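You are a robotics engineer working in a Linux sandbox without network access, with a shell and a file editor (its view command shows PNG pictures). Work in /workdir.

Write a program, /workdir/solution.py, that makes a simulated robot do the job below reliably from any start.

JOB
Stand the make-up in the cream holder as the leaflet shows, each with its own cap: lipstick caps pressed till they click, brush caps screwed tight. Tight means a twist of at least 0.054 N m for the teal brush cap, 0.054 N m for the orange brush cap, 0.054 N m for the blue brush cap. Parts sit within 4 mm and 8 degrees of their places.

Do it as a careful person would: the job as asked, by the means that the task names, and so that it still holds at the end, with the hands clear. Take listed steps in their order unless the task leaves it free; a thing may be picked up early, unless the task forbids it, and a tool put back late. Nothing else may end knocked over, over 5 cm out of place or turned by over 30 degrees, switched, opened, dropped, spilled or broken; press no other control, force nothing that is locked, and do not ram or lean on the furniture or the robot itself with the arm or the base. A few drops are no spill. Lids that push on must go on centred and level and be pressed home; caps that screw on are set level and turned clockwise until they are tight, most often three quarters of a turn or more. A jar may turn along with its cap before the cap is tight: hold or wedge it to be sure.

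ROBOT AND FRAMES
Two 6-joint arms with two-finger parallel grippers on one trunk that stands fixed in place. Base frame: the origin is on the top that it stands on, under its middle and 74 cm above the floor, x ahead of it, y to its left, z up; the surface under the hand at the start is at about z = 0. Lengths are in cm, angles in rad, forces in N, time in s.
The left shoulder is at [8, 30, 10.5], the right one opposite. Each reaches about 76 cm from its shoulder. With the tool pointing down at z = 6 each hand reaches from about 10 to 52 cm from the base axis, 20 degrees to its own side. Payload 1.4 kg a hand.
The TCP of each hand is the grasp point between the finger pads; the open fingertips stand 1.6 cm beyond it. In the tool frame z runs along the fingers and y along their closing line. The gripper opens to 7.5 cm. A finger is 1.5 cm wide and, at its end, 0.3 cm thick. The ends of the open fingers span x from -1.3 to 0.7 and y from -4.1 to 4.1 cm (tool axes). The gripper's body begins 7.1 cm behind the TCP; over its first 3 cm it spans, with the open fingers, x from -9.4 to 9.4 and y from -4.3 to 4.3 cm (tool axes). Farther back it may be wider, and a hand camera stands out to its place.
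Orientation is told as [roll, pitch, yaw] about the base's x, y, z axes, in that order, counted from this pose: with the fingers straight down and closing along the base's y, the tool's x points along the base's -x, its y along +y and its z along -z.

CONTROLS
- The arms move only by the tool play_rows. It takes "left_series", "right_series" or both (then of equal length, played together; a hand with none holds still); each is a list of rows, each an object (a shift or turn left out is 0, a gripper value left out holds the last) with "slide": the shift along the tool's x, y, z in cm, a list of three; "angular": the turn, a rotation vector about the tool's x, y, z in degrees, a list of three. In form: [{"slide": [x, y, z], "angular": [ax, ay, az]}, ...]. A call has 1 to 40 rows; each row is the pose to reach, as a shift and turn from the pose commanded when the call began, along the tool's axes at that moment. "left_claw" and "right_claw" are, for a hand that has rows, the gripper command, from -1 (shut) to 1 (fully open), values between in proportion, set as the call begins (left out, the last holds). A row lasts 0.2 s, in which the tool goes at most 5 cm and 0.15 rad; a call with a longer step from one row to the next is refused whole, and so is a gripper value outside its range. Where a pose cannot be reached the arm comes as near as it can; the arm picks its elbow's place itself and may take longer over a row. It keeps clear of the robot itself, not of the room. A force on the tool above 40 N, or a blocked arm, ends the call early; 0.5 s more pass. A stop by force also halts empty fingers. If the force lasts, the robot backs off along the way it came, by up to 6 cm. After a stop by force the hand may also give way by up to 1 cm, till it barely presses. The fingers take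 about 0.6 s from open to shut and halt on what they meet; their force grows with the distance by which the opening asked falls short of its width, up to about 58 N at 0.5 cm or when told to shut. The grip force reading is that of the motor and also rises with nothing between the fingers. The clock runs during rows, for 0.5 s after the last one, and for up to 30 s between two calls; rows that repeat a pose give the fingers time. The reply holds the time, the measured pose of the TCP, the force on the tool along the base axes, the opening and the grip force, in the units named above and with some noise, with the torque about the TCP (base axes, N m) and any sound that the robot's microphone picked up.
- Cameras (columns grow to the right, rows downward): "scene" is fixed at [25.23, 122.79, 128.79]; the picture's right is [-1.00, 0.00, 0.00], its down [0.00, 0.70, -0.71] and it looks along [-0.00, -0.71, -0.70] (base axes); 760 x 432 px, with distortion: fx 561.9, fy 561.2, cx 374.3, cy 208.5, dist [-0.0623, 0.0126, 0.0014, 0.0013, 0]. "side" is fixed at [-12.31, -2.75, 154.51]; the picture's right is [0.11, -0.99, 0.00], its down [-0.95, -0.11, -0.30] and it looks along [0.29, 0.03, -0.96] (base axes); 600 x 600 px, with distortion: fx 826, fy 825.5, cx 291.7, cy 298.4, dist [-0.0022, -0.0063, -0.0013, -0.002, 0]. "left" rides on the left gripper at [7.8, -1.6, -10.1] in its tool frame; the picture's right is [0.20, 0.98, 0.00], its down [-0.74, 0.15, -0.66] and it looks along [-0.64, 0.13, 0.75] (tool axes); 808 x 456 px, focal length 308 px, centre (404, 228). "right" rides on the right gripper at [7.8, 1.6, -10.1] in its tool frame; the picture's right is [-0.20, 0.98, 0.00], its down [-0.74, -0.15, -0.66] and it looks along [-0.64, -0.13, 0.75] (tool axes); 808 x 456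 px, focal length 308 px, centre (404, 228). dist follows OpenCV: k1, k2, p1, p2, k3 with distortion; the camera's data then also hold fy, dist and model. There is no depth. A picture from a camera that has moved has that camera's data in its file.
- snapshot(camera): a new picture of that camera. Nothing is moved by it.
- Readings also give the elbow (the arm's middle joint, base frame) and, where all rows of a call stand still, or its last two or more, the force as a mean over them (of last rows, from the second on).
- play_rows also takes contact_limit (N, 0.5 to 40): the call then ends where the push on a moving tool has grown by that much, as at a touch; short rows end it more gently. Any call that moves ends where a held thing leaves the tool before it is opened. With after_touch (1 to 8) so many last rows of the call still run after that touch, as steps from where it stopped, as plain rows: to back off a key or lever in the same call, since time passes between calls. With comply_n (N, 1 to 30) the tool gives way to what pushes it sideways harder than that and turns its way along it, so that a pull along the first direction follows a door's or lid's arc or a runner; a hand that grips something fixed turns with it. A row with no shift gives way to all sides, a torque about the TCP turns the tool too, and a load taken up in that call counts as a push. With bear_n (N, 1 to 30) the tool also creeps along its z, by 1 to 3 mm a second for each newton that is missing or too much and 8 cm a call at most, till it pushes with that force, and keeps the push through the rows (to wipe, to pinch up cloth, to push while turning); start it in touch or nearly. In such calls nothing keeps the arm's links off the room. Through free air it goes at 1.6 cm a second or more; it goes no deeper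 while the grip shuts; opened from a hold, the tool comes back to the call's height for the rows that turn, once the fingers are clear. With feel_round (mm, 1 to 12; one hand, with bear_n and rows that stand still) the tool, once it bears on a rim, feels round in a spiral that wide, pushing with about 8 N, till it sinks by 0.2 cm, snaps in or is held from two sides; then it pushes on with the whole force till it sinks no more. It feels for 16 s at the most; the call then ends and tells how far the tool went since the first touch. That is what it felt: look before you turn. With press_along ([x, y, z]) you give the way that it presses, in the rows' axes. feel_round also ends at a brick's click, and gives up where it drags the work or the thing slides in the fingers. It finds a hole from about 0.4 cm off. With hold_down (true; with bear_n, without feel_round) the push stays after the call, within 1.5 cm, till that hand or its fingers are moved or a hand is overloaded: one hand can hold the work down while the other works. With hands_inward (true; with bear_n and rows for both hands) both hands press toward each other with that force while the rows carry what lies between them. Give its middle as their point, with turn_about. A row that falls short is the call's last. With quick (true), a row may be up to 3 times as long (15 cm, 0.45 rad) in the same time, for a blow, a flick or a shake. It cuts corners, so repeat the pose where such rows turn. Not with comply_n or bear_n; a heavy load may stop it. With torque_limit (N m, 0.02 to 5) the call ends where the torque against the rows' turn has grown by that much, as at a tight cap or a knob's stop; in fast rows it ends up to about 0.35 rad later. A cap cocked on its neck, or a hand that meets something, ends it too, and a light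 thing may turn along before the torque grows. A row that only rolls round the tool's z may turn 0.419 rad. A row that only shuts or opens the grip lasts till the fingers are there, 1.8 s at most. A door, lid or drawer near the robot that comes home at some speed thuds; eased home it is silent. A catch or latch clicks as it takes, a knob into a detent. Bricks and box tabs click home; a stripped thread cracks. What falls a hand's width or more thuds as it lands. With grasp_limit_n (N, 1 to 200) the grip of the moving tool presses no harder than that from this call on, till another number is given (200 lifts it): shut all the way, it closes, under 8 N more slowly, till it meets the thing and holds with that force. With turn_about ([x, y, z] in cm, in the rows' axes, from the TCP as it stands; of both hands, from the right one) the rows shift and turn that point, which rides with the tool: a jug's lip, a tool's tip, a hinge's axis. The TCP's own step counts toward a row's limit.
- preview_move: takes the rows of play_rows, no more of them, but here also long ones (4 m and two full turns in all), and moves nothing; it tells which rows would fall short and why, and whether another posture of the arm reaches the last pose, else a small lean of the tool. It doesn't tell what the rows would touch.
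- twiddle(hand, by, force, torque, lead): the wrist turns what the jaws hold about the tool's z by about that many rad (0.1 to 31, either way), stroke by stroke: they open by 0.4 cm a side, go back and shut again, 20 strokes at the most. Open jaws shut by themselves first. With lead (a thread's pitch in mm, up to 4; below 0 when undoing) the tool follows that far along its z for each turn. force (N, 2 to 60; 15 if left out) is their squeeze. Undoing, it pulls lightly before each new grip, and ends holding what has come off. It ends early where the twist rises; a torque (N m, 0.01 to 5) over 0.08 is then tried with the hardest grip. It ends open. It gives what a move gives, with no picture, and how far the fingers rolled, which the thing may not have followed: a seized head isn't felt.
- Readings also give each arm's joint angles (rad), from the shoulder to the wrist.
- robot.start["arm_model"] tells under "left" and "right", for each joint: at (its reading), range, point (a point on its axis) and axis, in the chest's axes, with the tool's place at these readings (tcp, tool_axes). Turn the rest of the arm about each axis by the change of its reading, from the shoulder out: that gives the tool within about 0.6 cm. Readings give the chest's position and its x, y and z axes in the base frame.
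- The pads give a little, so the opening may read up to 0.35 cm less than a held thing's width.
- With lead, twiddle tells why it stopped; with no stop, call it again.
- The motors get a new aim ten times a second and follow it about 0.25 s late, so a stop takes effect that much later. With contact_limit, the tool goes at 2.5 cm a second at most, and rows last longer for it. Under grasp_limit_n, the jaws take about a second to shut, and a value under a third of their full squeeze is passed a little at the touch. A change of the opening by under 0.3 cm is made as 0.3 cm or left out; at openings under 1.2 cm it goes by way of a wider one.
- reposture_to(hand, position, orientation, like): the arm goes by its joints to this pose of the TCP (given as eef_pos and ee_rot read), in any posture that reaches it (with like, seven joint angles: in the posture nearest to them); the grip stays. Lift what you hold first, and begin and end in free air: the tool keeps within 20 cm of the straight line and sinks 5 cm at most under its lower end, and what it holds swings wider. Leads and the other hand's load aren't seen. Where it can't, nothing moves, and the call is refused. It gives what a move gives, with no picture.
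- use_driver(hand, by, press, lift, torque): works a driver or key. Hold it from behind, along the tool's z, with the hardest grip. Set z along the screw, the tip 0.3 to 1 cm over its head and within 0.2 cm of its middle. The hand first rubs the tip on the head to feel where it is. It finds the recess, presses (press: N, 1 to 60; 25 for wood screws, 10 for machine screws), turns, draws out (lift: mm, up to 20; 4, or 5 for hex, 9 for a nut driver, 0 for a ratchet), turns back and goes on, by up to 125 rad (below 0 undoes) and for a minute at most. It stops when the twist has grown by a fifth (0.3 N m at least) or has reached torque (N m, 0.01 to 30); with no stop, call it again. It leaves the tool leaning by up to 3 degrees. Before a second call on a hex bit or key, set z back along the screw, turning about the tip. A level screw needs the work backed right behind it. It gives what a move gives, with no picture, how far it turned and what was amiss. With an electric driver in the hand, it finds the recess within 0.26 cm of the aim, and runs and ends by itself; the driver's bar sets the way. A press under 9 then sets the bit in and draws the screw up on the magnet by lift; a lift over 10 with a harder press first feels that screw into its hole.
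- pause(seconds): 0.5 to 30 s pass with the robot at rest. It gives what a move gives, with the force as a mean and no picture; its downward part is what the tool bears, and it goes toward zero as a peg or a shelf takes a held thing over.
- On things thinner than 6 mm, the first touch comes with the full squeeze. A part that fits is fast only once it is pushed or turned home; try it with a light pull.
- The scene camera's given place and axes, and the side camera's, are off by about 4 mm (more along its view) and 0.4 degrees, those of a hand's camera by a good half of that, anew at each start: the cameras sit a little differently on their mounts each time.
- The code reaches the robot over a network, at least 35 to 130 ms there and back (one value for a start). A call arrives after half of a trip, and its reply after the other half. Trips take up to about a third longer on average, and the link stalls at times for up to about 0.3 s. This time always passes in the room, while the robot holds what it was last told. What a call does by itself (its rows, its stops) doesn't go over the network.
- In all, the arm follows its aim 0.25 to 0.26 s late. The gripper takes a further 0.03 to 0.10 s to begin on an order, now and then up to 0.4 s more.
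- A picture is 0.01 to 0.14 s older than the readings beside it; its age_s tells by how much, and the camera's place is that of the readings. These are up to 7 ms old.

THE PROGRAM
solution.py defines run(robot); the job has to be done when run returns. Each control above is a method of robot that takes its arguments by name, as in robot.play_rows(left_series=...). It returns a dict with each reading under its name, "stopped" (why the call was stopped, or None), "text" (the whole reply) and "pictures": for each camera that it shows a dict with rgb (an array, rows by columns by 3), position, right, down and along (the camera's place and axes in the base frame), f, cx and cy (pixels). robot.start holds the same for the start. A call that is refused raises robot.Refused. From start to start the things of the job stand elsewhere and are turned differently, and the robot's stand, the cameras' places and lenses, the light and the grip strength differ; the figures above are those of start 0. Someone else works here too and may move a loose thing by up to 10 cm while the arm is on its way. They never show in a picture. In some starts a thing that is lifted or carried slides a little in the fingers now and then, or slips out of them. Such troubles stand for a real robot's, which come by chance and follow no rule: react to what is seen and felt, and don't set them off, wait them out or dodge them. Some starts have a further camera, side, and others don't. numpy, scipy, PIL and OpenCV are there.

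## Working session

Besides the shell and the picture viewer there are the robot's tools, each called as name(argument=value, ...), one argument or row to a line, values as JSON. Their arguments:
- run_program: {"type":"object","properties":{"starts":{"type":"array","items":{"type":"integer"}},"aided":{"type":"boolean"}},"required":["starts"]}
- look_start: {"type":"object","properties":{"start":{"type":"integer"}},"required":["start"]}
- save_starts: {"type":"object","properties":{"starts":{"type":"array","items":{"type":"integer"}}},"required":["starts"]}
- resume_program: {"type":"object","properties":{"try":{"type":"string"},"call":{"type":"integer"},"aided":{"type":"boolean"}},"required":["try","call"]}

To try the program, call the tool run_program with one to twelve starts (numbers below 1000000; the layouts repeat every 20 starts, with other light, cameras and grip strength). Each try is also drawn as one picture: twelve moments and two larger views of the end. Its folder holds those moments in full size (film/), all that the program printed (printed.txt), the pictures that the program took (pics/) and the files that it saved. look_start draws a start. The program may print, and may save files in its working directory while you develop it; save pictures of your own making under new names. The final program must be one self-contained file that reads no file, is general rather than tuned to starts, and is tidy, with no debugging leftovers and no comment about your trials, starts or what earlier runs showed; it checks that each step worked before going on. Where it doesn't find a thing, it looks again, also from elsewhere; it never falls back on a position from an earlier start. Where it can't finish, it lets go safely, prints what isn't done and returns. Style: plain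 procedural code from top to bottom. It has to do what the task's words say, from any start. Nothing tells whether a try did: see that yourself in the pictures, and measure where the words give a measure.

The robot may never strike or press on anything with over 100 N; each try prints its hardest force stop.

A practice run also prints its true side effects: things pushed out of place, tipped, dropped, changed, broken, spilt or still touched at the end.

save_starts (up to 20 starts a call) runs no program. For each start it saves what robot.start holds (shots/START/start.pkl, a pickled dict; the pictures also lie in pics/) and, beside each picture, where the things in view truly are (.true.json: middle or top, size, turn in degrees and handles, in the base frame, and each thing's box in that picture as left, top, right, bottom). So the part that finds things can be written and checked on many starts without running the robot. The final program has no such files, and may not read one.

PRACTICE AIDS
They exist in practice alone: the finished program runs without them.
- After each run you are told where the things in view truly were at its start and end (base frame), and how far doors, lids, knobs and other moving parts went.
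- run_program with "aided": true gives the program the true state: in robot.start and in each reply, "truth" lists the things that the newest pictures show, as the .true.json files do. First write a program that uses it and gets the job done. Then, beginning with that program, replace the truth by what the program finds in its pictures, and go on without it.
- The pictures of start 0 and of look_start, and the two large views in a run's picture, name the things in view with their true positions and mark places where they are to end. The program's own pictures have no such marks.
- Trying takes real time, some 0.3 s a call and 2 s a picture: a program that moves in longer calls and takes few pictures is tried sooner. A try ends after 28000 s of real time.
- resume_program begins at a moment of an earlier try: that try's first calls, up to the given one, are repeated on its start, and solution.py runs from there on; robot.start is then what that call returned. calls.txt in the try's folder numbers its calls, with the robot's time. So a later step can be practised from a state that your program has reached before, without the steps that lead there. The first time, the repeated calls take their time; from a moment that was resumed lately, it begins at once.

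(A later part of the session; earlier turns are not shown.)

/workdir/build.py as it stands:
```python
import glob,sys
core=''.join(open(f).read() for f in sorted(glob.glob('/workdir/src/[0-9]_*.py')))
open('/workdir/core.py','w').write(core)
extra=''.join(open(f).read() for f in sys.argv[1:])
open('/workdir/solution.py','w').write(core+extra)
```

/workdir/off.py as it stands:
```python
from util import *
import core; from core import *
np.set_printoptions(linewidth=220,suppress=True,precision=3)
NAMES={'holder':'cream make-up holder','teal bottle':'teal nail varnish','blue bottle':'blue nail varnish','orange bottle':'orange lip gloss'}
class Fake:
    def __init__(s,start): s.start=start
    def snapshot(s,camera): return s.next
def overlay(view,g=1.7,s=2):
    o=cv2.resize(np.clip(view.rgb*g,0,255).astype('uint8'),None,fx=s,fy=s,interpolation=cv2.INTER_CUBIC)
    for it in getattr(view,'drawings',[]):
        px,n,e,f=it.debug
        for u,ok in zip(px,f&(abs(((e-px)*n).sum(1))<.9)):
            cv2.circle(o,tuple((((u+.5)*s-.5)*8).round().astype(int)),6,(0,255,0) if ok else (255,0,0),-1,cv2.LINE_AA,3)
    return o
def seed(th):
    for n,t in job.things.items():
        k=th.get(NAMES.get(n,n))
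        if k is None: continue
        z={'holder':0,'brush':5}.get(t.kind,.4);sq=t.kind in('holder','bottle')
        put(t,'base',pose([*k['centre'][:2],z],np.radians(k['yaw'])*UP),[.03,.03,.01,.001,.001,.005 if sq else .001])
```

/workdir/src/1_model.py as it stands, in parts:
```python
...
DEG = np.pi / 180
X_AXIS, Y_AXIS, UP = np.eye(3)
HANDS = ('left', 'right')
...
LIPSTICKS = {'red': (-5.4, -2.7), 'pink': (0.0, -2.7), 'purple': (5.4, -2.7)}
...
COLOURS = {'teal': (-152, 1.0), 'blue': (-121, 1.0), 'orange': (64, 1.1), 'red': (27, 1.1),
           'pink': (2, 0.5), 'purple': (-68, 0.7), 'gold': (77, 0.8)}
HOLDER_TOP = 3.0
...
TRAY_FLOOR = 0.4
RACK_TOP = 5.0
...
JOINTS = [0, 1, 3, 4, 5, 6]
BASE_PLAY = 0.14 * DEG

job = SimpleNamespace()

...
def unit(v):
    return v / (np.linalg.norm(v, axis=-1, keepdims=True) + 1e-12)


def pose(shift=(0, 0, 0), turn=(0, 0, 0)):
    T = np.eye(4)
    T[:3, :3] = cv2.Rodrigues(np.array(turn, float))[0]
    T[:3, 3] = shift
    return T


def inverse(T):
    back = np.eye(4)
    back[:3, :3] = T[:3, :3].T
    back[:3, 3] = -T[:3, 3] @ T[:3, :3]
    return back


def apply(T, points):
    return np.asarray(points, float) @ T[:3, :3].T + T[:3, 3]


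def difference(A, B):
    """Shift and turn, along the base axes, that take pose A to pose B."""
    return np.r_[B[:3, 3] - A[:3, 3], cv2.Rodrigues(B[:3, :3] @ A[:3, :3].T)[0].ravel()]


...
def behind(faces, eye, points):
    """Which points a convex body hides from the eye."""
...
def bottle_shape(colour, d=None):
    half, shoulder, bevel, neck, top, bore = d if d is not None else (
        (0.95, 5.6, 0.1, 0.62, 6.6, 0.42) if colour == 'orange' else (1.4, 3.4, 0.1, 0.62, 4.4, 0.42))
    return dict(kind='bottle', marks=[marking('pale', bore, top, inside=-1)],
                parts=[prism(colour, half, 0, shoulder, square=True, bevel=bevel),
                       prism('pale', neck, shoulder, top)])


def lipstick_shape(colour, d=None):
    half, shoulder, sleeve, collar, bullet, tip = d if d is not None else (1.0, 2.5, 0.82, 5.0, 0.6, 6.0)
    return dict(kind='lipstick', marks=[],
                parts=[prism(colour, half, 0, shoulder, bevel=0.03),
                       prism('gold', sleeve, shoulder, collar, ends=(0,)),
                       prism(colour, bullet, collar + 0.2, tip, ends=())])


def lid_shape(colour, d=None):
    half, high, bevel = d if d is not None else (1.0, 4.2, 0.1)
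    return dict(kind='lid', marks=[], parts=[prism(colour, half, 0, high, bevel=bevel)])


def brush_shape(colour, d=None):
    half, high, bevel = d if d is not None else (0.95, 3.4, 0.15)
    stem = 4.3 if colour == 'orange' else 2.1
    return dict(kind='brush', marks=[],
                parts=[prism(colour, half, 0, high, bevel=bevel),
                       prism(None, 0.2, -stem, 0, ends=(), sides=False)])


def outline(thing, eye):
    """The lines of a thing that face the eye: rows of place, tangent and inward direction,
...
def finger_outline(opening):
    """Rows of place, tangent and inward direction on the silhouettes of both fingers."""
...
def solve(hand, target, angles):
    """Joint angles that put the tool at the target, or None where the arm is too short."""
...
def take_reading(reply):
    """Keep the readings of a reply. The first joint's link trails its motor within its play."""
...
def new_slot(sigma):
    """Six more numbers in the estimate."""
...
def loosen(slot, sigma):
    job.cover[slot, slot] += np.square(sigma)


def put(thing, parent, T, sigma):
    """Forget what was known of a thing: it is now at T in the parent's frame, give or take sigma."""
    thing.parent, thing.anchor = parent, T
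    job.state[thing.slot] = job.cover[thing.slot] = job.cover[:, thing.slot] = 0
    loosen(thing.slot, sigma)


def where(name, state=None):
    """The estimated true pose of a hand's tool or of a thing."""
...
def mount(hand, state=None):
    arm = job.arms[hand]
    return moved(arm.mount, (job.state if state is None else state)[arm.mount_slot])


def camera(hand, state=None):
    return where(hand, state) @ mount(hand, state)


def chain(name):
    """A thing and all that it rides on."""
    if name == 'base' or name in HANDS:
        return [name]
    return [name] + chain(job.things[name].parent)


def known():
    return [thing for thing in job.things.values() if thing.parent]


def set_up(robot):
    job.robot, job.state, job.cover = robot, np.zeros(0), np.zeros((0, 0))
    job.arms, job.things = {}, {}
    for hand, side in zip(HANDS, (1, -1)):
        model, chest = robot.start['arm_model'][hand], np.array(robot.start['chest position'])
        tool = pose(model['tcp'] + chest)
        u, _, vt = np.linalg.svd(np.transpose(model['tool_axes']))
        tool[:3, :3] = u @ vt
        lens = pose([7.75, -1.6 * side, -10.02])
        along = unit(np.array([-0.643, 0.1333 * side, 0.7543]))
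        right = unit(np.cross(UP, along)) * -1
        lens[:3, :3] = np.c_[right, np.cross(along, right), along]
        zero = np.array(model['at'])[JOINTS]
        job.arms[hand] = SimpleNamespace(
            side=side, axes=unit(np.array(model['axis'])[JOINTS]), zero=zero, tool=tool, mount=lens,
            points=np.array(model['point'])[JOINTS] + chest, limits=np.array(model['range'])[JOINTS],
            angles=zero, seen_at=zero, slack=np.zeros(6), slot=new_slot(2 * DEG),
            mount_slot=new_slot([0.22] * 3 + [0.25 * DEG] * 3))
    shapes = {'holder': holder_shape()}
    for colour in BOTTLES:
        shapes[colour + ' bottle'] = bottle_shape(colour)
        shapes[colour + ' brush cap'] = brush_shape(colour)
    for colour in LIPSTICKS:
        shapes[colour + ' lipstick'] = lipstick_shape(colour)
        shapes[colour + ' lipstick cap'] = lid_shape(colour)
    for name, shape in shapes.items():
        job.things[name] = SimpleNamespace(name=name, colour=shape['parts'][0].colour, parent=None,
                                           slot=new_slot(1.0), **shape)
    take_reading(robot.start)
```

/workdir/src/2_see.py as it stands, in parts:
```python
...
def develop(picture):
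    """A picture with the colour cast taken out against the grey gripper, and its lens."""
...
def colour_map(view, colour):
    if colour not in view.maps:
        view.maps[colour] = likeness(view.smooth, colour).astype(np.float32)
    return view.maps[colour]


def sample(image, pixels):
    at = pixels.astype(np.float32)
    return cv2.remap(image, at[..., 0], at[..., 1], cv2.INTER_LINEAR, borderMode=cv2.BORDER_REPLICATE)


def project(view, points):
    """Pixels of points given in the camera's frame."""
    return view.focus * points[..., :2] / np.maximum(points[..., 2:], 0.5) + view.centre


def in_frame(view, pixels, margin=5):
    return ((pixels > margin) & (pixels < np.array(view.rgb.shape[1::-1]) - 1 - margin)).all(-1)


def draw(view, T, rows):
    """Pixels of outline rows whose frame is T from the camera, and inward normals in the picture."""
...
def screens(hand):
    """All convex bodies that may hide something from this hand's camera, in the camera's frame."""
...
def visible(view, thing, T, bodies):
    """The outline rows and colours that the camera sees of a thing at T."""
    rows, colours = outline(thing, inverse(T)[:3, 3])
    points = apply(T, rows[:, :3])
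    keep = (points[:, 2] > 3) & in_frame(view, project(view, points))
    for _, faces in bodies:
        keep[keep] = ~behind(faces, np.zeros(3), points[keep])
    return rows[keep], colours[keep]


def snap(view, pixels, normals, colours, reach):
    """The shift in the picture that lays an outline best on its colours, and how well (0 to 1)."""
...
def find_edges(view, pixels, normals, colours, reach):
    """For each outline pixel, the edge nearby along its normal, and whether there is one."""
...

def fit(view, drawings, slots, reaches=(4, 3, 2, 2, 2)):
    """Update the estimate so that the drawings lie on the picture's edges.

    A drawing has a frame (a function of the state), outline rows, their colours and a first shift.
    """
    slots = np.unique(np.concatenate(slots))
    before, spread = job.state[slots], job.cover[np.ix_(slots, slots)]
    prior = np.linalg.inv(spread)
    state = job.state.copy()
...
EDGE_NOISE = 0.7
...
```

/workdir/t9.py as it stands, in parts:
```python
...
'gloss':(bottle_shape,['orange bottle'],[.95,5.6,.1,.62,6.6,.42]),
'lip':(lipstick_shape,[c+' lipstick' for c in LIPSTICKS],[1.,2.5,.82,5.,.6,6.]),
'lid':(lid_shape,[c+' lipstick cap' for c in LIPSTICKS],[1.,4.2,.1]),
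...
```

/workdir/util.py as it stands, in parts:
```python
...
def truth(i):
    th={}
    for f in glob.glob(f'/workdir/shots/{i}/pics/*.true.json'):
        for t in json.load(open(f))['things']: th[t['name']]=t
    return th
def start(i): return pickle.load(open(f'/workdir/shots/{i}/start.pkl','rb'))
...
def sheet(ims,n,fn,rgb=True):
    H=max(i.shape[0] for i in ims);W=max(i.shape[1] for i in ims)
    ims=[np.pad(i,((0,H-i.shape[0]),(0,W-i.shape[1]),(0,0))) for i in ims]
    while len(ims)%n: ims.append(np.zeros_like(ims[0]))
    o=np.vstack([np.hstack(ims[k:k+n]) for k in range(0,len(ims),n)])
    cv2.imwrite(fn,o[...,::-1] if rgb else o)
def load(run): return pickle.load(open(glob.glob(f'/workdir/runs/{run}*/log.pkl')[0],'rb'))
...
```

View /workdir/v/a.png

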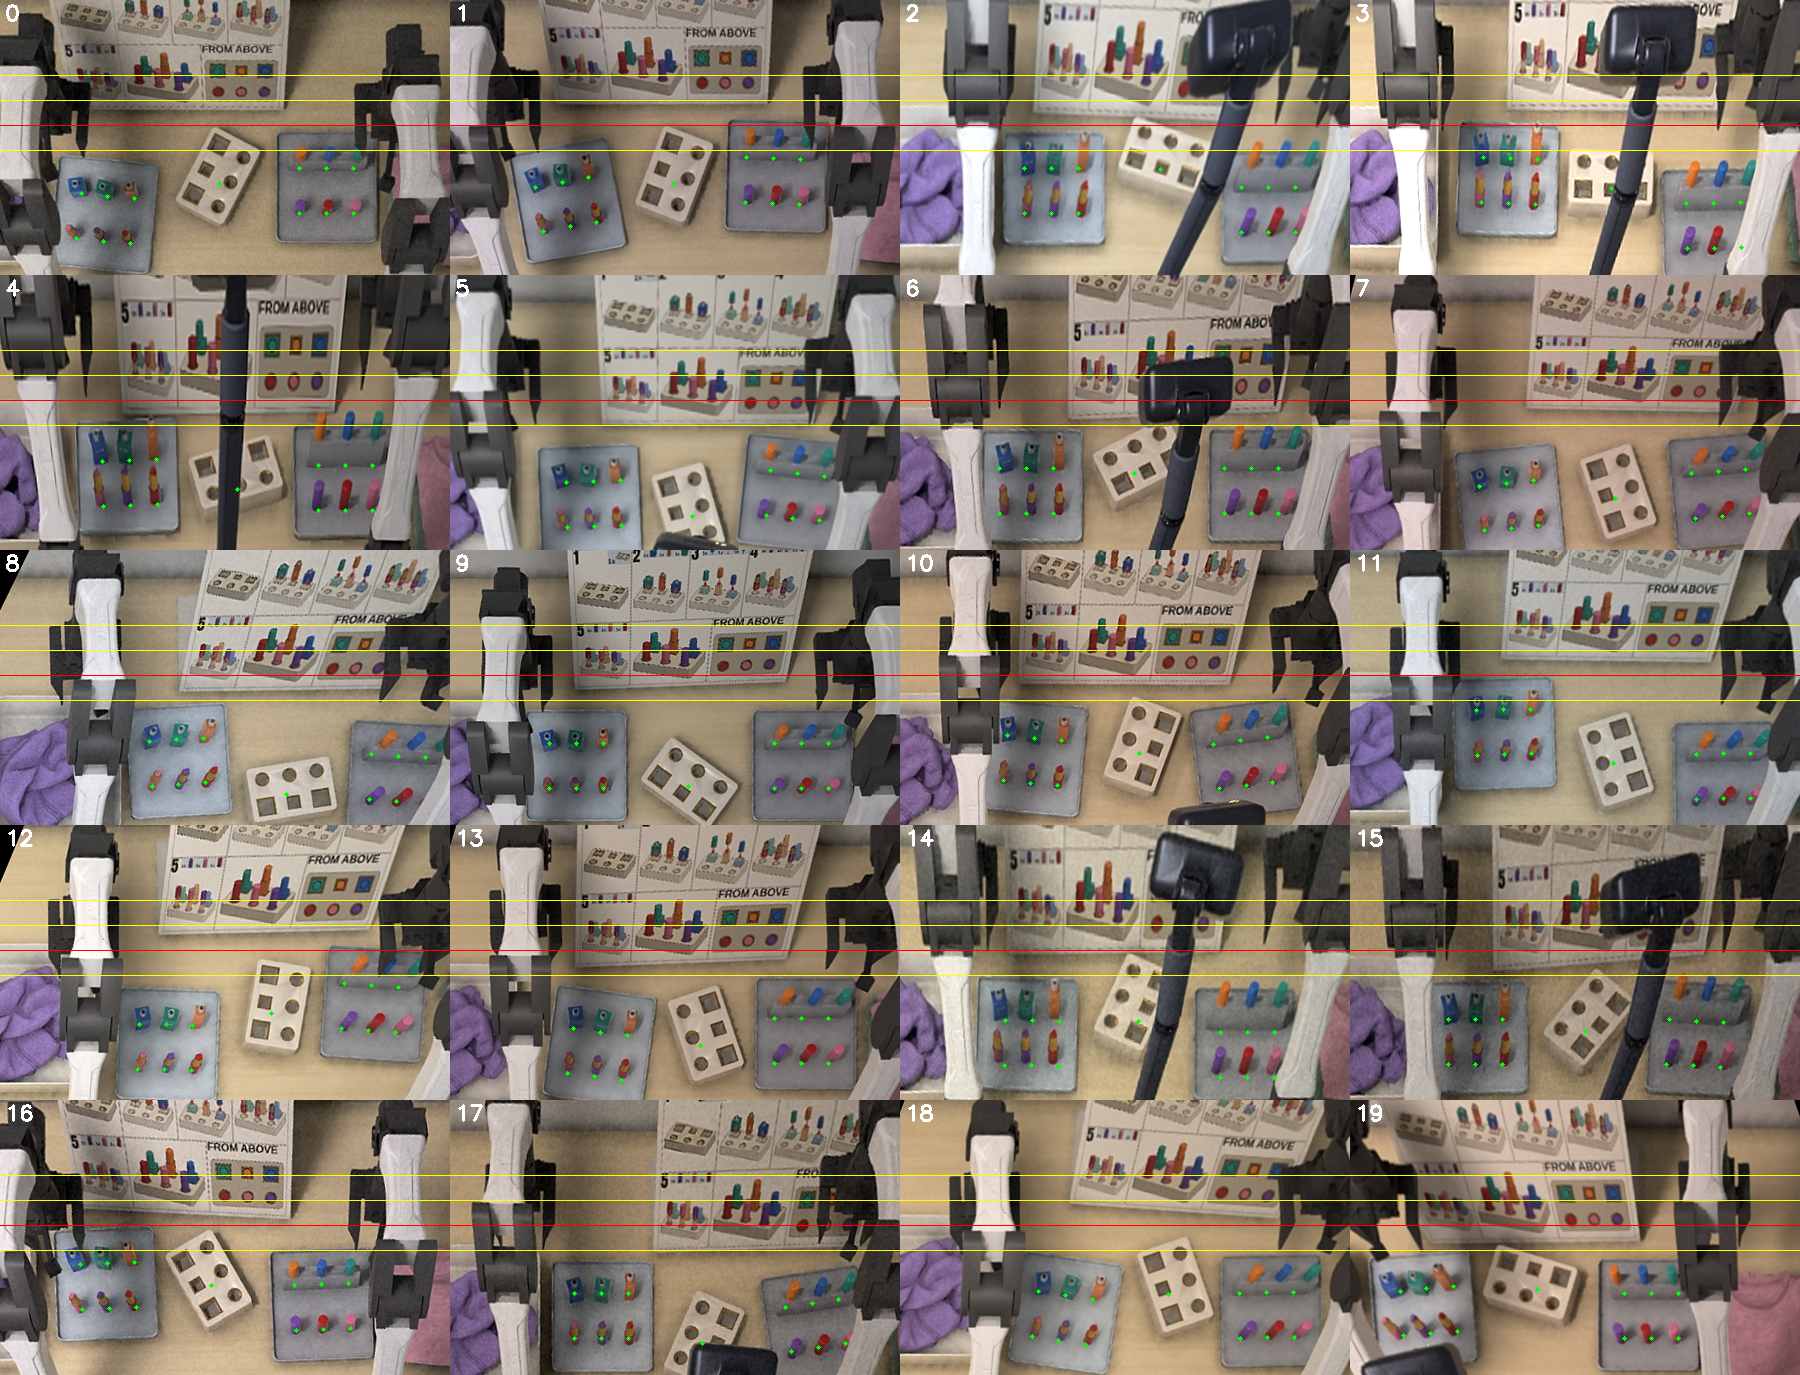

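```bash
cd /workdir && python - <<'E'
s=open('src/1_model.py').read()
s=s.replace("(0.95, 5.6, 0.1, 0.62, 6.6, 0.42) if colour == 'orange' else (1.4, 3.4, 0.1, 0.62, 4.4, 0.42))","(0.95, 5.6, 0.11, 0.62, 6.56, 0.38) if colour == 'orange' else (1.4, 3.4, 0.11, 0.62, 4.36, 0.38))")
s=s.replace("(1.0, 2.5, 0.82, 5.0, 0.6, 6.0)","(1.0, 2.6, 0.81, 5.3, 0.53, 6.0)").replace("collar + 0.2, tip","collar, tip")
s=s.replace("else (1.0, 4.2, 0.1)","else (1.0, 4.2, 0.125)").replace("(0.95, 3.4, 0.15)","(0.92, 3.4, 0.125)")
s=s.replace("BASE_PLAY = 0.14 * DEG\n","BASE_PLAY = 0.14 * DEG\nEDGE_NOISE = 0.7\n")
s=s.replace("""parent=None,
                                           slot=new_slot(1.0), **shape)""","""parent=None,
                                           slot=new_slot(1.0), match=None, **shape)""")
open('src/1_model.py','w').write(s)
s=open('src/2_see.py').read()
s=s[:s.index('def fit(view')]
s+='''def sensitivity(view, frame, points, slots, state):
    """How the pixels of points move with each number of the estimate."""
    pixels = project(view, apply(frame(state), points))
    columns = []
    for slot in slots:
        nudged = state.copy()
        nudged[slot] += 1e-4
        columns.append((project(view, apply(frame(nudged), points)) - pixels) / 1e-4)
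    return np.stack(columns, -1)


def fit(view, frame, rows, colours, slots, shift, reaches):
    """Update the estimate so that an outline, in a frame that depends on it, lies on the edges.

    Tells the share of the outline that matches, and how far the estimate had to give (in sigmas).
    """
    before, spread = job.state[slots], job.cover[np.ix_(slots, slots)]
    prior = np.linalg.inv(spread)
    state = job.state.copy()
    for reach in reaches:
        pixels, normals = draw(view, frame(state), rows)
        edges, found = find_edges(view, pixels + shift, normals, colours, reach)
        miss = ((edges - pixels) * normals).sum(1)
        doubt = (miss - normals @ shift) / (0.15 * reach ** 1.5)
        weight = found / (1 + doubt ** 2) / (1 + len(miss) / 150) / EDGE_NOISE ** 2
        J = (sensitivity(view, frame, rows[:, :3], slots, state) * normals[..., None]).sum(1)
        information = prior + J.T @ (J * weight[:, None])
        state[slots] += np.linalg.solve(information, prior @ (before - state[slots]) + J.T @ (miss * weight))
        shift = np.zeros(2)
    change, gain = state[slots] - before, job.cover[:, slots] @ prior
    job.state = job.state + gain @ change
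    job.cover = job.cover - gain @ (spread - np.linalg.inv(information)) @ gain.T
    job.cover = (job.cover + job.cover.T) / 2
    return np.mean(found & (abs(miss) < 1.0)), np.sqrt(change @ prior @ change)


def remember():
    return job.state.copy(), job.cover.copy(), [(thing.parent, thing.anchor) for thing in job.things.values()]


def recall(memory):
    job.state, job.cover = memory[0].copy(), memory[1].copy()
    for thing, (parent, anchor) in zip(job.things.values(), memory[2]):
        thing.parent, thing.anchor = parent, anchor


def take_picture(hand):
    """A new picture. The joints' offsets may have drifted with the way gone since the last one."""
    arm = job.arms[hand]
    way = abs(arm.angles - arm.seen_at)
    loosen(arm.slot, DEG * (0.03 + 0.08 * np.tanh(way / 0.01) + 0.35 * np.tanh(np.linalg.norm(way))))
    arm.seen_at = arm.angles
    view = develop(job.robot.snapshot(camera=hand)['pictures'][hand])
    view.hand = hand
    return view


def fit_mount(hand, view):
    """Find how the camera sits on its mount from the outline of the fingers."""
    arm = job.arms[hand]
    rows = finger_outline(arm.opening)
    before, results = remember(), []
    for reaches in ((12, 8, 5, 3, 2, 2), (22, 16, 12, 8, 5, 3, 2, 2), (6, 4, 3, 2, 2)):
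        recall(before)
        match, _ = fit(view, lambda state: inverse(mount(hand, state)), rows,
                       np.full(len(rows), 'dark', object), arm.mount_slot, np.zeros(2), reaches)
        results.append((match, remember()))
    match, best = max(results, key=lambda result: result[0])
    recall(best)
    return match


def fit_thing(view, thing, bodies, reaches=(4, 3, 2, 2, 2)):
    """Fit a thing near its expected pose. Tells its match (None if out of sight) and the surprise."""
    def frame(state):
        return inverse(camera(view.hand, state)) @ where(thing.name, state)

    rows, colours, share = visible(view, thing, frame(job.state), bodies)
    if share < 0.25 or len(rows) < 20:
        return None, 0.0
    family = chain(thing.name)
    slots = [job.things[name].slot for name in family[:-1]]
    if family[-1] != view.hand:
        slots += [job.arms[name].slot for name in HANDS if name in (view.hand, family[-1])]
    slots = np.concatenate(slots)
    J = sensitivity(view, frame, rows[:, :3].mean(0), slots, job.state)
    doubt = np.sqrt(np.trace(J @ job.cover[np.ix_(slots, slots)] @ J.T))
    shift, score = snap(view, *draw(view, frame(job.state), rows), colours, int(min(5 + 3 * doubt, 30)))
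    if score < 0.2:
        return 0.0, 0.0
    return fit(view, frame, rows, colours, slots, shift, reaches)


def holder_guesses(view):
    """Poses of the holder at which its gold rims agree with the picture."""
    step, corner = 0.25, np.array([5.0, -40.0])
    grid = np.stack(np.meshgrid(np.arange(220), np.arange(320), indexing='ij'), -1) * step + corner
    pixels = project(view, apply(inverse(camera(view.hand)), np.dstack([grid, 0 * grid[..., 0] + HOLDER_TOP])))
    gold = sample(colour_map(view, 'gold').clip(0, 0.9), pixels) * in_frame(view, pixels, 0)
    gold = cv2.morphologyEx(gold.astype(np.float32), cv2.MORPH_TOPHAT, np.ones((5, 5)))
    rims = np.vstack([line[:, :3] + 0.15 * line[:, 6:] for _, line in job.things['holder'].marks])
    guesses = []
    for yaw in np.arange(0, 360, 5) * DEG:
        kernel = np.zeros((81, 81), np.float32)
        np.add.at(kernel, tuple((apply(pose(turn=yaw * UP), rims)[:, :2].T / step + 40.5).astype(int)), 1)
        kernel = cv2.GaussianBlur(kernel, (0, 0), 1.6) - cv2.GaussianBlur(kernel, (0, 0), 5)
        score = cv2.filter2D(gold, -1, kernel, borderType=cv2.BORDER_CONSTANT)
        guesses.append((score.max(), yaw, grid.reshape(-1, 2)[score.argmax()]))
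    peaks = [guess for i, guess in enumerate(guesses) if guess[0] >= max(guesses[i - 1][0], guesses[i - 71][0])]
    return [pose([*at, 0], yaw * UP) for _, yaw, at in sorted(peaks, key=lambda guess: -guess[0])[:4]]


def standing_guesses(view, thing, floor):
    """Poses on a floor at which a thing would show its colours, with none of them beside it."""
    grid = np.stack(np.meshgrid(np.arange(10, 54, 0.3), np.arange(-54, 54, 0.3), [floor], indexing='ij'), -1)[:, :, 0]
    eye = camera(view.hand)
    aside = unit(np.cross(grid - eye[:3, 3], UP))

    def shown(colour, points):
        pixels = project(view, apply(inverse(eye), points))
        return sample(colour_map(view, colour).clip(0, 0.7), pixels) * in_frame(view, pixels, 0)

    score = 0
    for part in thing.parts:
        if part.colour in COLOURS:
            middle = grid + (part.low + part.high) / 2 * UP
            inside = sum(shown(part.colour, grid + z * UP + k * part.half * aside)
                         for z in np.linspace(part.low, part.high, 4) for k in (-0.5, 0.5)) / 8
            score = score + np.sqrt(inside) - sum(
                shown(part.colour, middle + k * (1.3 * part.half + 0.5) * aside) for k in (-1, 1)) / 2
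    score = cv2.GaussianBlur(score.astype(np.float32), (0, 0), 1)
    peaks = (score == cv2.dilate(score, np.ones((9, 9)))) & (score > max(0.35, 0.6 * score.max()))
    yaws = np.arange(4) * np.pi / 8 if thing.kind == 'bottle' else [0]
    return [pose(at, yaw * UP) for at in grid[peaks][np.argsort(-score[peaks])[:4]] for yaw in yaws]


def search(view, thing):
    """Look for a loose thing all over a picture. Where it isn't found, nothing changes."""
    before, results = remember(), []
    bodies = [body for body in screens(view.hand) if thing.name not in chain(body[0])]
    if thing.kind == 'holder':
        guesses, sigma, reaches = holder_guesses(view), [2, 2, 0.02], (10, 8, 6, 4, 3, 2, 2)
    else:
        floor = RACK_TOP if thing.kind == 'brush' else TRAY_FLOOR
        guesses, sigma, reaches = standing_guesses(view, thing, floor), [0.5, 0.5, 0.15], (5, 4, 3, 2, 2)
    others = [where(other.name)[:2, 3] for other in known()
              if other.match and other.kind != 'holder' and thing.name not in chain(other.name)]
    for guess in guesses:
        if thing.kind != 'holder' and any(np.hypot(*(guess[:2, 3] - at)) < 1.7 for at in others):
            continue
        recall(before)
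        put(thing, 'base', guess, sigma + [0.002, 0.002, 0.2 if thing.kind in ('holder', 'bottle') else 0.002])
        match, surprise = fit_thing(view, thing, bodies, reaches)
        if match and visible(view, thing, inverse(camera(view.hand)) @ where(thing.name), bodies)[2] > 0.6:
            results.append((match - 0.01 * surprise, remember()))
    thing.match, best = max(results + [(0.0, before)], key=lambda result: result[0])
    if thing.match < 0.6:
        thing.match, best = 0.0, before
    recall(best)
    return bool(thing.match)


def follow(view, thing):
    """Fit a known thing; if that fails, allow that it has shifted. Keeps its match in the thing."""
    before, results = remember(), []
    bodies = screens(view.hand)
    for freedom in (0, 1):
        recall(before)
        loosen(thing.slot, freedom * play_of(thing))
        thing.match, surprise = fit_thing(view, thing, bodies, (6,) * freedom + (4, 3, 2, 2, 2))
        if thing.match is None or (thing.match > 0.62 and surprise < 4.5):
            return
        results.append((thing.match - 0.04 * max(surprise - 4.5, 0) - 0.08 * freedom, remember()))
    thing.match, best = max(results, key=lambda result: result[0])
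    if thing.match < 0.42:
        thing.match, best = 0.0, before
    recall(best)


def play_of(thing):
    """How a thing may shift unnoticed: in the fingers, on the table or in its seat."""
    if thing.parent in HANDS:
        return np.array([0.3, 0.3, 0.4, 0.12, 0.12, 0.05])
    if thing.parent == 'base':
        return np.array([0.6, 0.6, 0.01, 0, 0, 0.1 * (thing.kind in ('holder', 'bottle'))])
    return np.array([0.1, 0.1, 0.5, 0.05, 0.05, 0.02])
'''
s=s.replace('''    """The outline rows and colours that the camera sees of a thing at T."""
    rows, colours = outline(thing, inverse(T)[:3, 3])
    points = apply(T, rows[:, :3])
    keep = (points[:, 2] > 3) & in_frame(view, project(view, points))
    for _, faces in bodies:
        keep[keep] = ~behind(faces, np.zeros(3), points[keep])
    return rows[keep], colours[keep]
''','''    """The outline rows and colours that the camera sees of a thing at T, and their share of all."""
    eye = inverse(T)[:3, 3]
    rows, colours = outline(thing, eye)
    keep = ~np.any([behind(part.faces, eye, rows[:, :3]) for part in thing.parts], 0)
    whole, points = keep.sum(), apply(T, rows[:, :3])
    keep &= (points[:, 2] > 3) & (points[:, 2] < 45) & in_frame(view, project(view, points))
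    for name, faces in bodies:
        if name != thing.name:
            keep[keep] = ~behind(faces, np.zeros(3), points[keep])
    return rows[keep], colours[keep], keep.sum() / max(whole, 1)
''')
open('src/2_see.py','w').write(s)
s=open('src/1_model.py').read()
s=s.replace("slot=new_slot(1.0), match=None,","anchor=None, slot=new_slot(1.0), match=None,")
open('src/1_model.py','w').write(s)
s=open('off.py').read()
s=s[:s.index('def overlay')]+'''def overlay(view,g=1.7,s=2):
    o=cv2.resize(np.clip(view.rgb*g,0,255).astype('uint8'),None,fx=s,fy=s,interpolation=cv2.INTER_CUBIC)
    B=screens(view.hand)
    for t in known():
        T=inverse(camera(view.hand))@where(t.name);rows,col,sh=visible(view,t,T,B)
        if len(rows)<3: continue
        px,n=draw(view,T,rows);e,f=find_edges(view,px,n,col,2)
        for u,ok in zip(px,f&(abs(((e-px)*n).sum(1))<1)):
            cv2.circle(o,tuple((((u+.5)*s-.5)*8).round().astype(int)),6,(0,255,0) if ok else (255,0,0),-1,cv2.LINE_AA,3)
    return o
'''+s[s.index('def seed'):]
open('off.py','w').write(s)
E
python build.py; cat > t8.py <<'E'
from off import *
import time
ims=[]
for st in (4,5,6,9):
    L=load(f'005_start{st}');th=truth(st);i=-1
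    R=Fake(L[0][2])
    for n,k,o in L:
        if 'left_eef_pos' in o: last=o
        if n=='snapshot':
            i+=1
            if i%16<4: continue
            set_up(R);h=k['camera'];fit_mount(h,develop(R.start['pictures'][h]));take_reading(last);R.next=o
            v=take_picture(h);t0=time.time();H=job.things['holder'];ok=search(v,H);out=''
            if ok:
                T=where('holder');k=th[NAMES['holder']];G=pose([*k['centre'][:2],0],np.radians(k['yaw'])*UP);out=f"{H.match:.2f} {difference(G,T)[[0,1,5]].round(2)}"
                for t in job.things.values():
                    if t is not H and search(v,t):
                        e=np.hypot(*((G@inverse(where('holder'))@where(t.name))[:2,3]-th[NAMES.get(t.name,t.name)]['centre'][:2]))
                        out+=f' {t.name[:2]}{t.kind[:3]}:{t.match:.2f}/{e:.1f}'+('!!!' if e>1.5 else '')
            print(st,i,round(time.time()-t0,1),out,flush=True)
E
python t8.py
```

```text
4 4 2.2 0.93 [-0.12  0.03 -0.03] blbot:0.92/0.2 orbot:0.71/0.2 orbru:0.99/0.3 relip:0.68/0.0 pilip:0.70/0.2 pulip:0.65/0.1
4 5 2.0 0.94 [-0.21 -0.06 -0.03] tebot:0.87/0.1 blbot:0.88/0.2 orbot:0.82/0.1 relip:0.69/0.1 pulip:0.64/0.0
4 6 0.3 
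4 7 0.3 
4 8 0.3 
4 9 0.3 
4 10 1.9 1.00 [ 0.36 -0.19 -0.02] relid:0.65/0.8 pilid:0.99/0.3 pulid:0.71/0.1
4 11 1.9 1.00 [ 0.43 -0.15 -0.02] relid:0.70/0.9 pilid:0.98/0.3 pulid:0.88/0.1
4 12 1.9 1.00 [ 0.34 -0.14 -0.02] relid:0.68/0.4 pilid:0.98/0.3 pulid:0.78/0.2
4 13 1.9 1.00 [ 0.4  -0.1  -0.02] relid:0.65/0.9 pilid:0.94/0.3 pulid:0.70/0.1
4 14 1.9 1.00 [ 0.3  -0.27 -0.03] orbru:0.63/25.3!!! relid:0.63/0.9 pilid:0.98/0.4 pulid:0.85/0.1
4 15 1.6 1.00 [ 0.41 -0.1  -0.02] relid:0.64/0.9 pilid:0.94/0.3 pulid:0.79/0.2
4 20 2.1 0.98 [-0.23  0.31  0.02] tebru:0.88/0.4 blbru:0.95/0.4 orbot:0.81/0.2 relip:0.62/0.3 relid:0.76/0.3 pilid:0.93/0.3 pulid:0.86/0.2
4 21 1.4 0.98 [-0.4   0.22  0.02] blbru:0.93/0.4 orbru:0.96/0.3 relid:0.73/0.3 pilid:0.94/0.3 pulid:0.92/0.2
4 22 1.5 0.98 [-0.3   0.36  0.02] tebru:0.88/0.3 orbru:0.96/22.0!!! relid:0.69/0.2 pilid:0.95/0.2 pulid:0.76/0.1
4 23 0.3 
4 24 0.2 
4 25 0.2 
4 26 1.6 0.99 [0.14 0.53 0.01] relip:0.67/0.4 pulip:0.67/0.4
4 27 1.6 0.99 [0.34 0.35 0.01] relip:0.74/0.3 pulip:0.72/0.4
4 28 1.6 0.99 [0.37 0.34 0.01] relip:0.76/0.3 pulip:0.68/0.4
4 29 1.6 0.99 [0.19 0.52 0.01] relip:0.68/0.4 pulip:0.70/0.4
4 30 1.7 0.99 [0.17 0.51 0.01] relip:0.70/0.4 pulip:0.65/0.4
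4 31 1.7 0.99 [0.32 0.41 0.01] relip:0.68/0.4 pulip:0.70/0.5
5 4 2.1 0.97 [-0.16 -0.29 -0.  ] tebot:0.93/0.1 blbot:0.99/0.1 orbot:0.86/0.1 orbru:0.99/0.2 relip:0.77/0.0
5 5 2.1 0.97 [-0.11 -0.49 -0.01] tebot:0.90/0.1 tebru:0.96/0.7 blbot:0.85/0.1 blbru:0.96/1.2 orbot:0.74/0.1 relip:0.72/0.0 relid:0.78/0.1 pulip:0.78/0.0 pulid:1.00/0.2
5 6 0.3 
5 7 0.3 
5 8 1.8 0.98 [ 0.15 -0.29  0.  ] tebot:0.96/0.1 blbot:0.97/0.1 orbot:0.76/0.1 orbru:0.99/0.3
5 9 0.2 
5 10 1.7 0.99 [ 0.05 -0.63  0.  ] blbru:0.99/0.1 orbru:0.99/0.1 pilid:0.75/21.0!!!
5 11 1.7 0.99 [ 0.12 -0.59  0.  ] tebru:0.62/32.9!!! blbru:0.99/0.2 orbru:0.99/0.0 pilid:0.77/20.8!!!
5 12 1.8 0.99 [ 0.04 -0.67 -0.  ] blbru:0.99/0.1 orbru:0.99/0.0 pilid:0.86/20.6!!!
5 13 1.6 0.99 [ 0.14 -0.61  0.  ] tebru:0.99/0.2 blbru:0.99/0.1 orbru:0.99/0.1
5 14 1.6 0.98 [-0.02 -0.67 -0.  ] blbru:0.99/0.1 orbru:0.99/0.0 pilid:0.72/20.6!!!
5 15 1.6 0.99 [ 0.12 -0.61  0.  ] tebru:1.00/0.4 blbru:0.99/0.1 orbru:0.99/0.0 pilid:0.73/21.2!!!
5 20 2.1 0.98 [ 0.86 -0.1  -0.  ] tebru:0.96/0.1 blbot:0.65/0.4 blbru:0.91/0.1 orbot:0.83/0.1 relid:0.69/0.1 pulid:0.85/0.1
5 21 1.8 0.99 [ 0.89 -0.12 -0.01] blbru:0.95/0.2 orbot:0.90/0.5 orbru:0.95/0.2 relid:0.82/0.1 pilid:0.94/0.1 pulid:0.82/0.1
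5 22 0.2 
5 23 0.3 
5 24 0.2 
5 25 0.2 
5 26 1.8 0.99 [ 0.96 -0.07 -0.01] tebot:0.78/0.2 orbot:0.75/0.1 orbru:0.74/22.2!!! relip:0.64/0.4
5 27 1.8 0.99 [ 1.03 -0.2  -0.02] tebot:0.79/0.1 orbot:0.74/0.3 orbru:0.72/22.0!!! relip:0.69/0.4 pulip:0.61/0.5
5 28 1.9 0.99 [ 1.06 -0.19 -0.02] tebot:0.75/0.1 orbot:0.77/0.1 orbru:0.65/25.5!!! relip:0.71/0.3
5 29 1.9 0.99 [ 0.89 -0.06 -0.01] tebot:0.72/0.2 orbot:0.75/0.1 orbru:0.73/22.2!!! relip:0.69/0.4
5 30 1.8 0.99 [ 0.89 -0.02 -0.01] tebot:0.77/0.1 orbot:0.76/0.2 orbru:0.69/22.0!!! relip:0.69/0.4
5 31 1.9 0.99 [ 1.01 -0.1  -0.01] tebot:0.73/0.1 orbot:0.74/0.1 orbru:0.69/22.1!!! relip:0.68/0.4
6 4 2.0 0.91 [ 0.06 -0.26 -0.03] tebot:0.86/0.2 blbot:0.92/0.3 orbot:0.71/0.3 relip:0.73/0.2 pilip:0.60/0.1 pulip:0.73/0.2
6 5 1.8 0.89 [ 0.08 -0.36 -0.03] tebot:0.91/0.2 blbot:0.84/0.3 blbru:0.63/49.8!!! orbot:0.71/0.2 relip:0.69/0.2 pulip:0.75/0.2
6 6 0.3 
6 7 0.3 
6 8 1.8 0.93 [ 0.26 -0.03 -0.03] tebot:0.86/0.3 blbot:0.91/0.3 orbot:0.78/0.2
6 9 1.5 0.84 [ 0.07  0.07 -0.01] tebot:0.86/0.2 blbot:0.90/0.3 orbot:0.78/0.1 relip:0.75/0.5 pilip:0.72/0.4 pulip:0.70/0.4
6 10 1.9 0.99 [ 0.52 -0.24 -0.02] pilid:0.61/0.2 pulid:0.84/0.1
6 11 1.9 0.99 [ 0.69 -0.07 -0.02] pilid:0.66/0.2 pulid:0.87/0.1
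6 12 1.9 0.98 [ 0.57 -0.33 -0.02] pilid:0.64/1.0 pulid:0.95/0.2
6 13 1.7 0.99 [ 0.71 -0.08 -0.02] pilid:0.62/1.0 pulid:0.96/0.2
6 14 1.9 0.99 [ 0.71 -0.14 -0.02] pilid:0.60/0.3 pulid:0.88/0.1
6 15 1.8 0.99 [ 0.65 -0.25 -0.02] pulid:0.78/0.4
6 20 2.1 1.00 [ 0.7  -0.14 -0.02] tebru:0.91/0.1 blbru:0.98/0.1 orbot:0.85/0.4 relid:0.75/0.2 pulid:0.87/0.2
6 21 1.4 1.00 [ 0.95 -0.31 -0.03] blbru:0.91/0.1 orbru:0.98/0.1 relid:0.84/0.2 pilid:0.98/0.2 pulid:0.94/0.2
6 22 1.4 0.99 [ 0.95 -0.05 -0.02] tebru:0.90/0.3 orbru:0.99/0.2 relid:0.72/0.3 pilid:0.99/0.5 pulid:0.73/0.3
6 23 0.3 
6 24 0.3 
6 25 1.6 0.70 [ 4.4  -0.7   1.55] tebru:0.94/43.0!!! blbru:0.98/35.4!!! orbru:0.95/27.7!!! relid:0.87/38.2!!! pilid:0.82/45.4!!! pulid:0.89/31.3!!!
6 26 2.1 0.99 [ 0.25 -0.07 -0.02] blbot:0.72/0.5 orbru:0.78/21.4!!! relip:0.75/0.3 pulip:0.65/0.4 pulid:0.64/29.9!!!
6 27 2.1 0.99 [-4.57 -2.6   3.12] blbot:0.61/57.2!!! orbru:0.78/31.0!!! relip:0.73/36.9!!! pilid:0.63/33.5!!! pulip:0.75/47.6!!!
6 28 2.1 0.99 [-4.63 -2.58  3.12] tebot:0.64/45.7!!! blbot:0.77/57.1!!! orbru:0.69/31.0!!! relip:0.72/36.8!!! pulip:0.66/47.4!!! pulid:0.64/28.5!!!
6 29 2.0 0.99 [ 0.24 -0.06 -0.02] blbot:0.69/0.5 orbru:0.86/21.4!!! relip:0.69/0.3 pulip:0.68/0.6 pulid:0.63/30.2!!!
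6 30 2.2 0.99 [ 0.28 -0.07 -0.02] blbot:0.71/0.5 orbru:0.73/21.4!!! relip:0.71/0.3 pulip:0.69/0.4 pulid:0.61/30.0!!!
6 31 2.2 0.99 [-4.6  -2.62  3.12] tebot:0.61/45.7!!! blbot:0.75/57.1!!! orbru:0.80/6.5!!! relip:0.72/36.8!!! pilid:0.65/33.6!!! pulip:0.75/47.5!!! pulid:0.65/28.5!!!
9 4 1.8 0.97 [ 0.39  0.09 -0.  ] tebot:0.88/0.2 blbot:0.91/0.1 orbot:0.69/0.2 relip:0.73/0.1 pulip:0.70/0.0
9 5 1.8 0.97 [ 0.26  0.04 -0.01] tebot:0.88/0.1 orbot:0.80/0.1 relip:0.68/0.1
9 6 0.2 
9 7 1.4 0.99 [ 0.45  0.15 -0.  ] tebot:0.90/0.1 orbot:0.81/0.1 relip:0.82/0.2
9 8 0.3 
9 9 0.2 
9 10 1.6 0.99 [-4.05  3.51  3.14] blbru:0.98/52.7!!! orbru:0.98/43.2!!!
9 11 1.6 0.99 [-3.96  3.49  3.14] blbru:0.98/52.7!!! orbru:0.98/43.2!!!
9 12 1.5 0.99 [ 0.46  0.02 -0.01] blbru:0.99/0.1 orbru:0.99/0.1
9 13 1.7 0.99 [0.66 0.15 0.  ] blbru:0.99/0.1 orbru:0.99/0.1
9 14 1.6 0.99 [-4.06  3.48  3.14] blbru:0.97/52.7!!! orbru:0.99/43.1!!!
9 15 1.6 0.99 [-3.96  3.48  3.14] blbru:0.98/52.7!!! orbru:0.98/43.2!!!
9 20 1.9 0.99 [-0.09  0.07 -0.03] tebru:0.93/0.0 blbru:0.99/0.0 orbot:0.85/0.3 relid:0.76/0.0 pilid:0.98/0.0 pulid:0.94/0.1
9 21 1.5 0.99 [ 0.02 -0.14 -0.03] blbru:0.96/0.0 orbru:0.97/0.0 relid:0.77/0.1 pilid:0.97/0.1 pulid:0.90/0.1
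9 22 0.2 
9 23 0.2 
9 24 0.2 
9 25 0.2 
9 26 1.8 0.95 [-0.55  0.16 -0.02] orbot:0.71/0.2 orbru:0.74/28.3!!!
9 27 1.6 0.99 [-0.48  0.07 -0.02] orbot:0.75/0.1 orbru:0.78/28.3!!!
9 28 1.6 0.99 [-0.48  0.14 -0.02] orbot:0.77/0.1 orbru:0.77/28.3!!!
9 29 1.7 0.98 [-0.56  0.18 -0.02] orbot:0.77/0.1 orbru:0.76/28.2!!!
9 30 1.7 0.95 [-0.57  0.16 -0.02] orbot:0.78/0.1 orbru:0.76/28.3!!!
9 31 1.7 0.95 [-0.47  0.11 -0.02] orbot:0.76/0.1 orbru:0.77/28.3!!!
```

```bash
cd /workdir && cat > t10.py <<'E'
from off import *
ims=[]
for st,want in ((4,(5,21)),(5,(5,20)),(6,(5,20)),(9,(5,21))):
    L=load(f'005_start{st}');th=truth(st);i=-1
    R=Fake(L[0][2])
    for n,k,o in L:
        if 'left_eef_pos' in o: last=o
        if n=='snapshot':
            i+=1
            if i not in want: continue
            set_up(R);h=k['camera'];fit_mount(h,develop(R.start['pictures'][h]));take_reading(last);R.next=o
            v=take_picture(h);H=job.things['holder'];ok=search(v,H);D=where('holder')
            k=th[NAMES['holder']];G=pose([*k['centre'][:2],0],np.radians(k['yaw'])*UP)
            P=[]
            for c in LIPSTICKS:
                n=c+' lipstick'+(' cap' if h=='right' else '');t=job.things[n]
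                put(t,'base',D@inverse(G)@pose([*th[n]['centre'][:2],.4]),[.3,.3,.02,.001,.001,.001]);follow(v,t);P.append(project(v,apply(inverse(camera(h)),where(n)[:3,3]+2.5*UP)));print(st,n,t.match)
            o=overlay(v,s=4);o0=cv2.resize(np.clip(v.rgb*1.7,0,255).astype('uint8'),None,fx=4,fy=4,interpolation=cv2.INTER_CUBIC)
            for p in P:
                x,y=(p*4).astype(int);ims.append(o[max(y-170,0):y+170,max(x-150,0):x+150])
sheet(ims,6,'v/a.png')
E
python t10.py
```

```text
4 red lipstick 0.6838235294117647
4 pink lipstick 0.5223880597014925
4 purple lipstick 0.7313432835820896
4 red lipstick cap 0.7272727272727273
4 pink lipstick cap 0.9431818181818182
4 purple lipstick cap 0.9318181818181818
5 red lipstick 0.728
5 pink lipstick 0.5671641791044776
5 purple lipstick 0.7941176470588235
5 red lipstick cap 0.7123287671232876
5 pink lipstick cap 0.92
5 purple lipstick cap 0.875
6 red lipstick 0.6764705882352942
6 pink lipstick 0.6888888888888889
6 purple lipstick 0.7835820895522388
6 red lipstick cap 0.7386363636363636
6 pink lipstick cap 0.8695652173913043
6 purple lipstick cap 0.875
9 red lipstick 0.6985294117647058
9 pink lipstick 0.582089552238806
9 purple lipstick 0.6814814814814815
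9 red lipstick cap 0.8295454545454546
9 pink lipstick cap 0.9545454545454546
9 purple lipstick cap 0.9090909090909091
```

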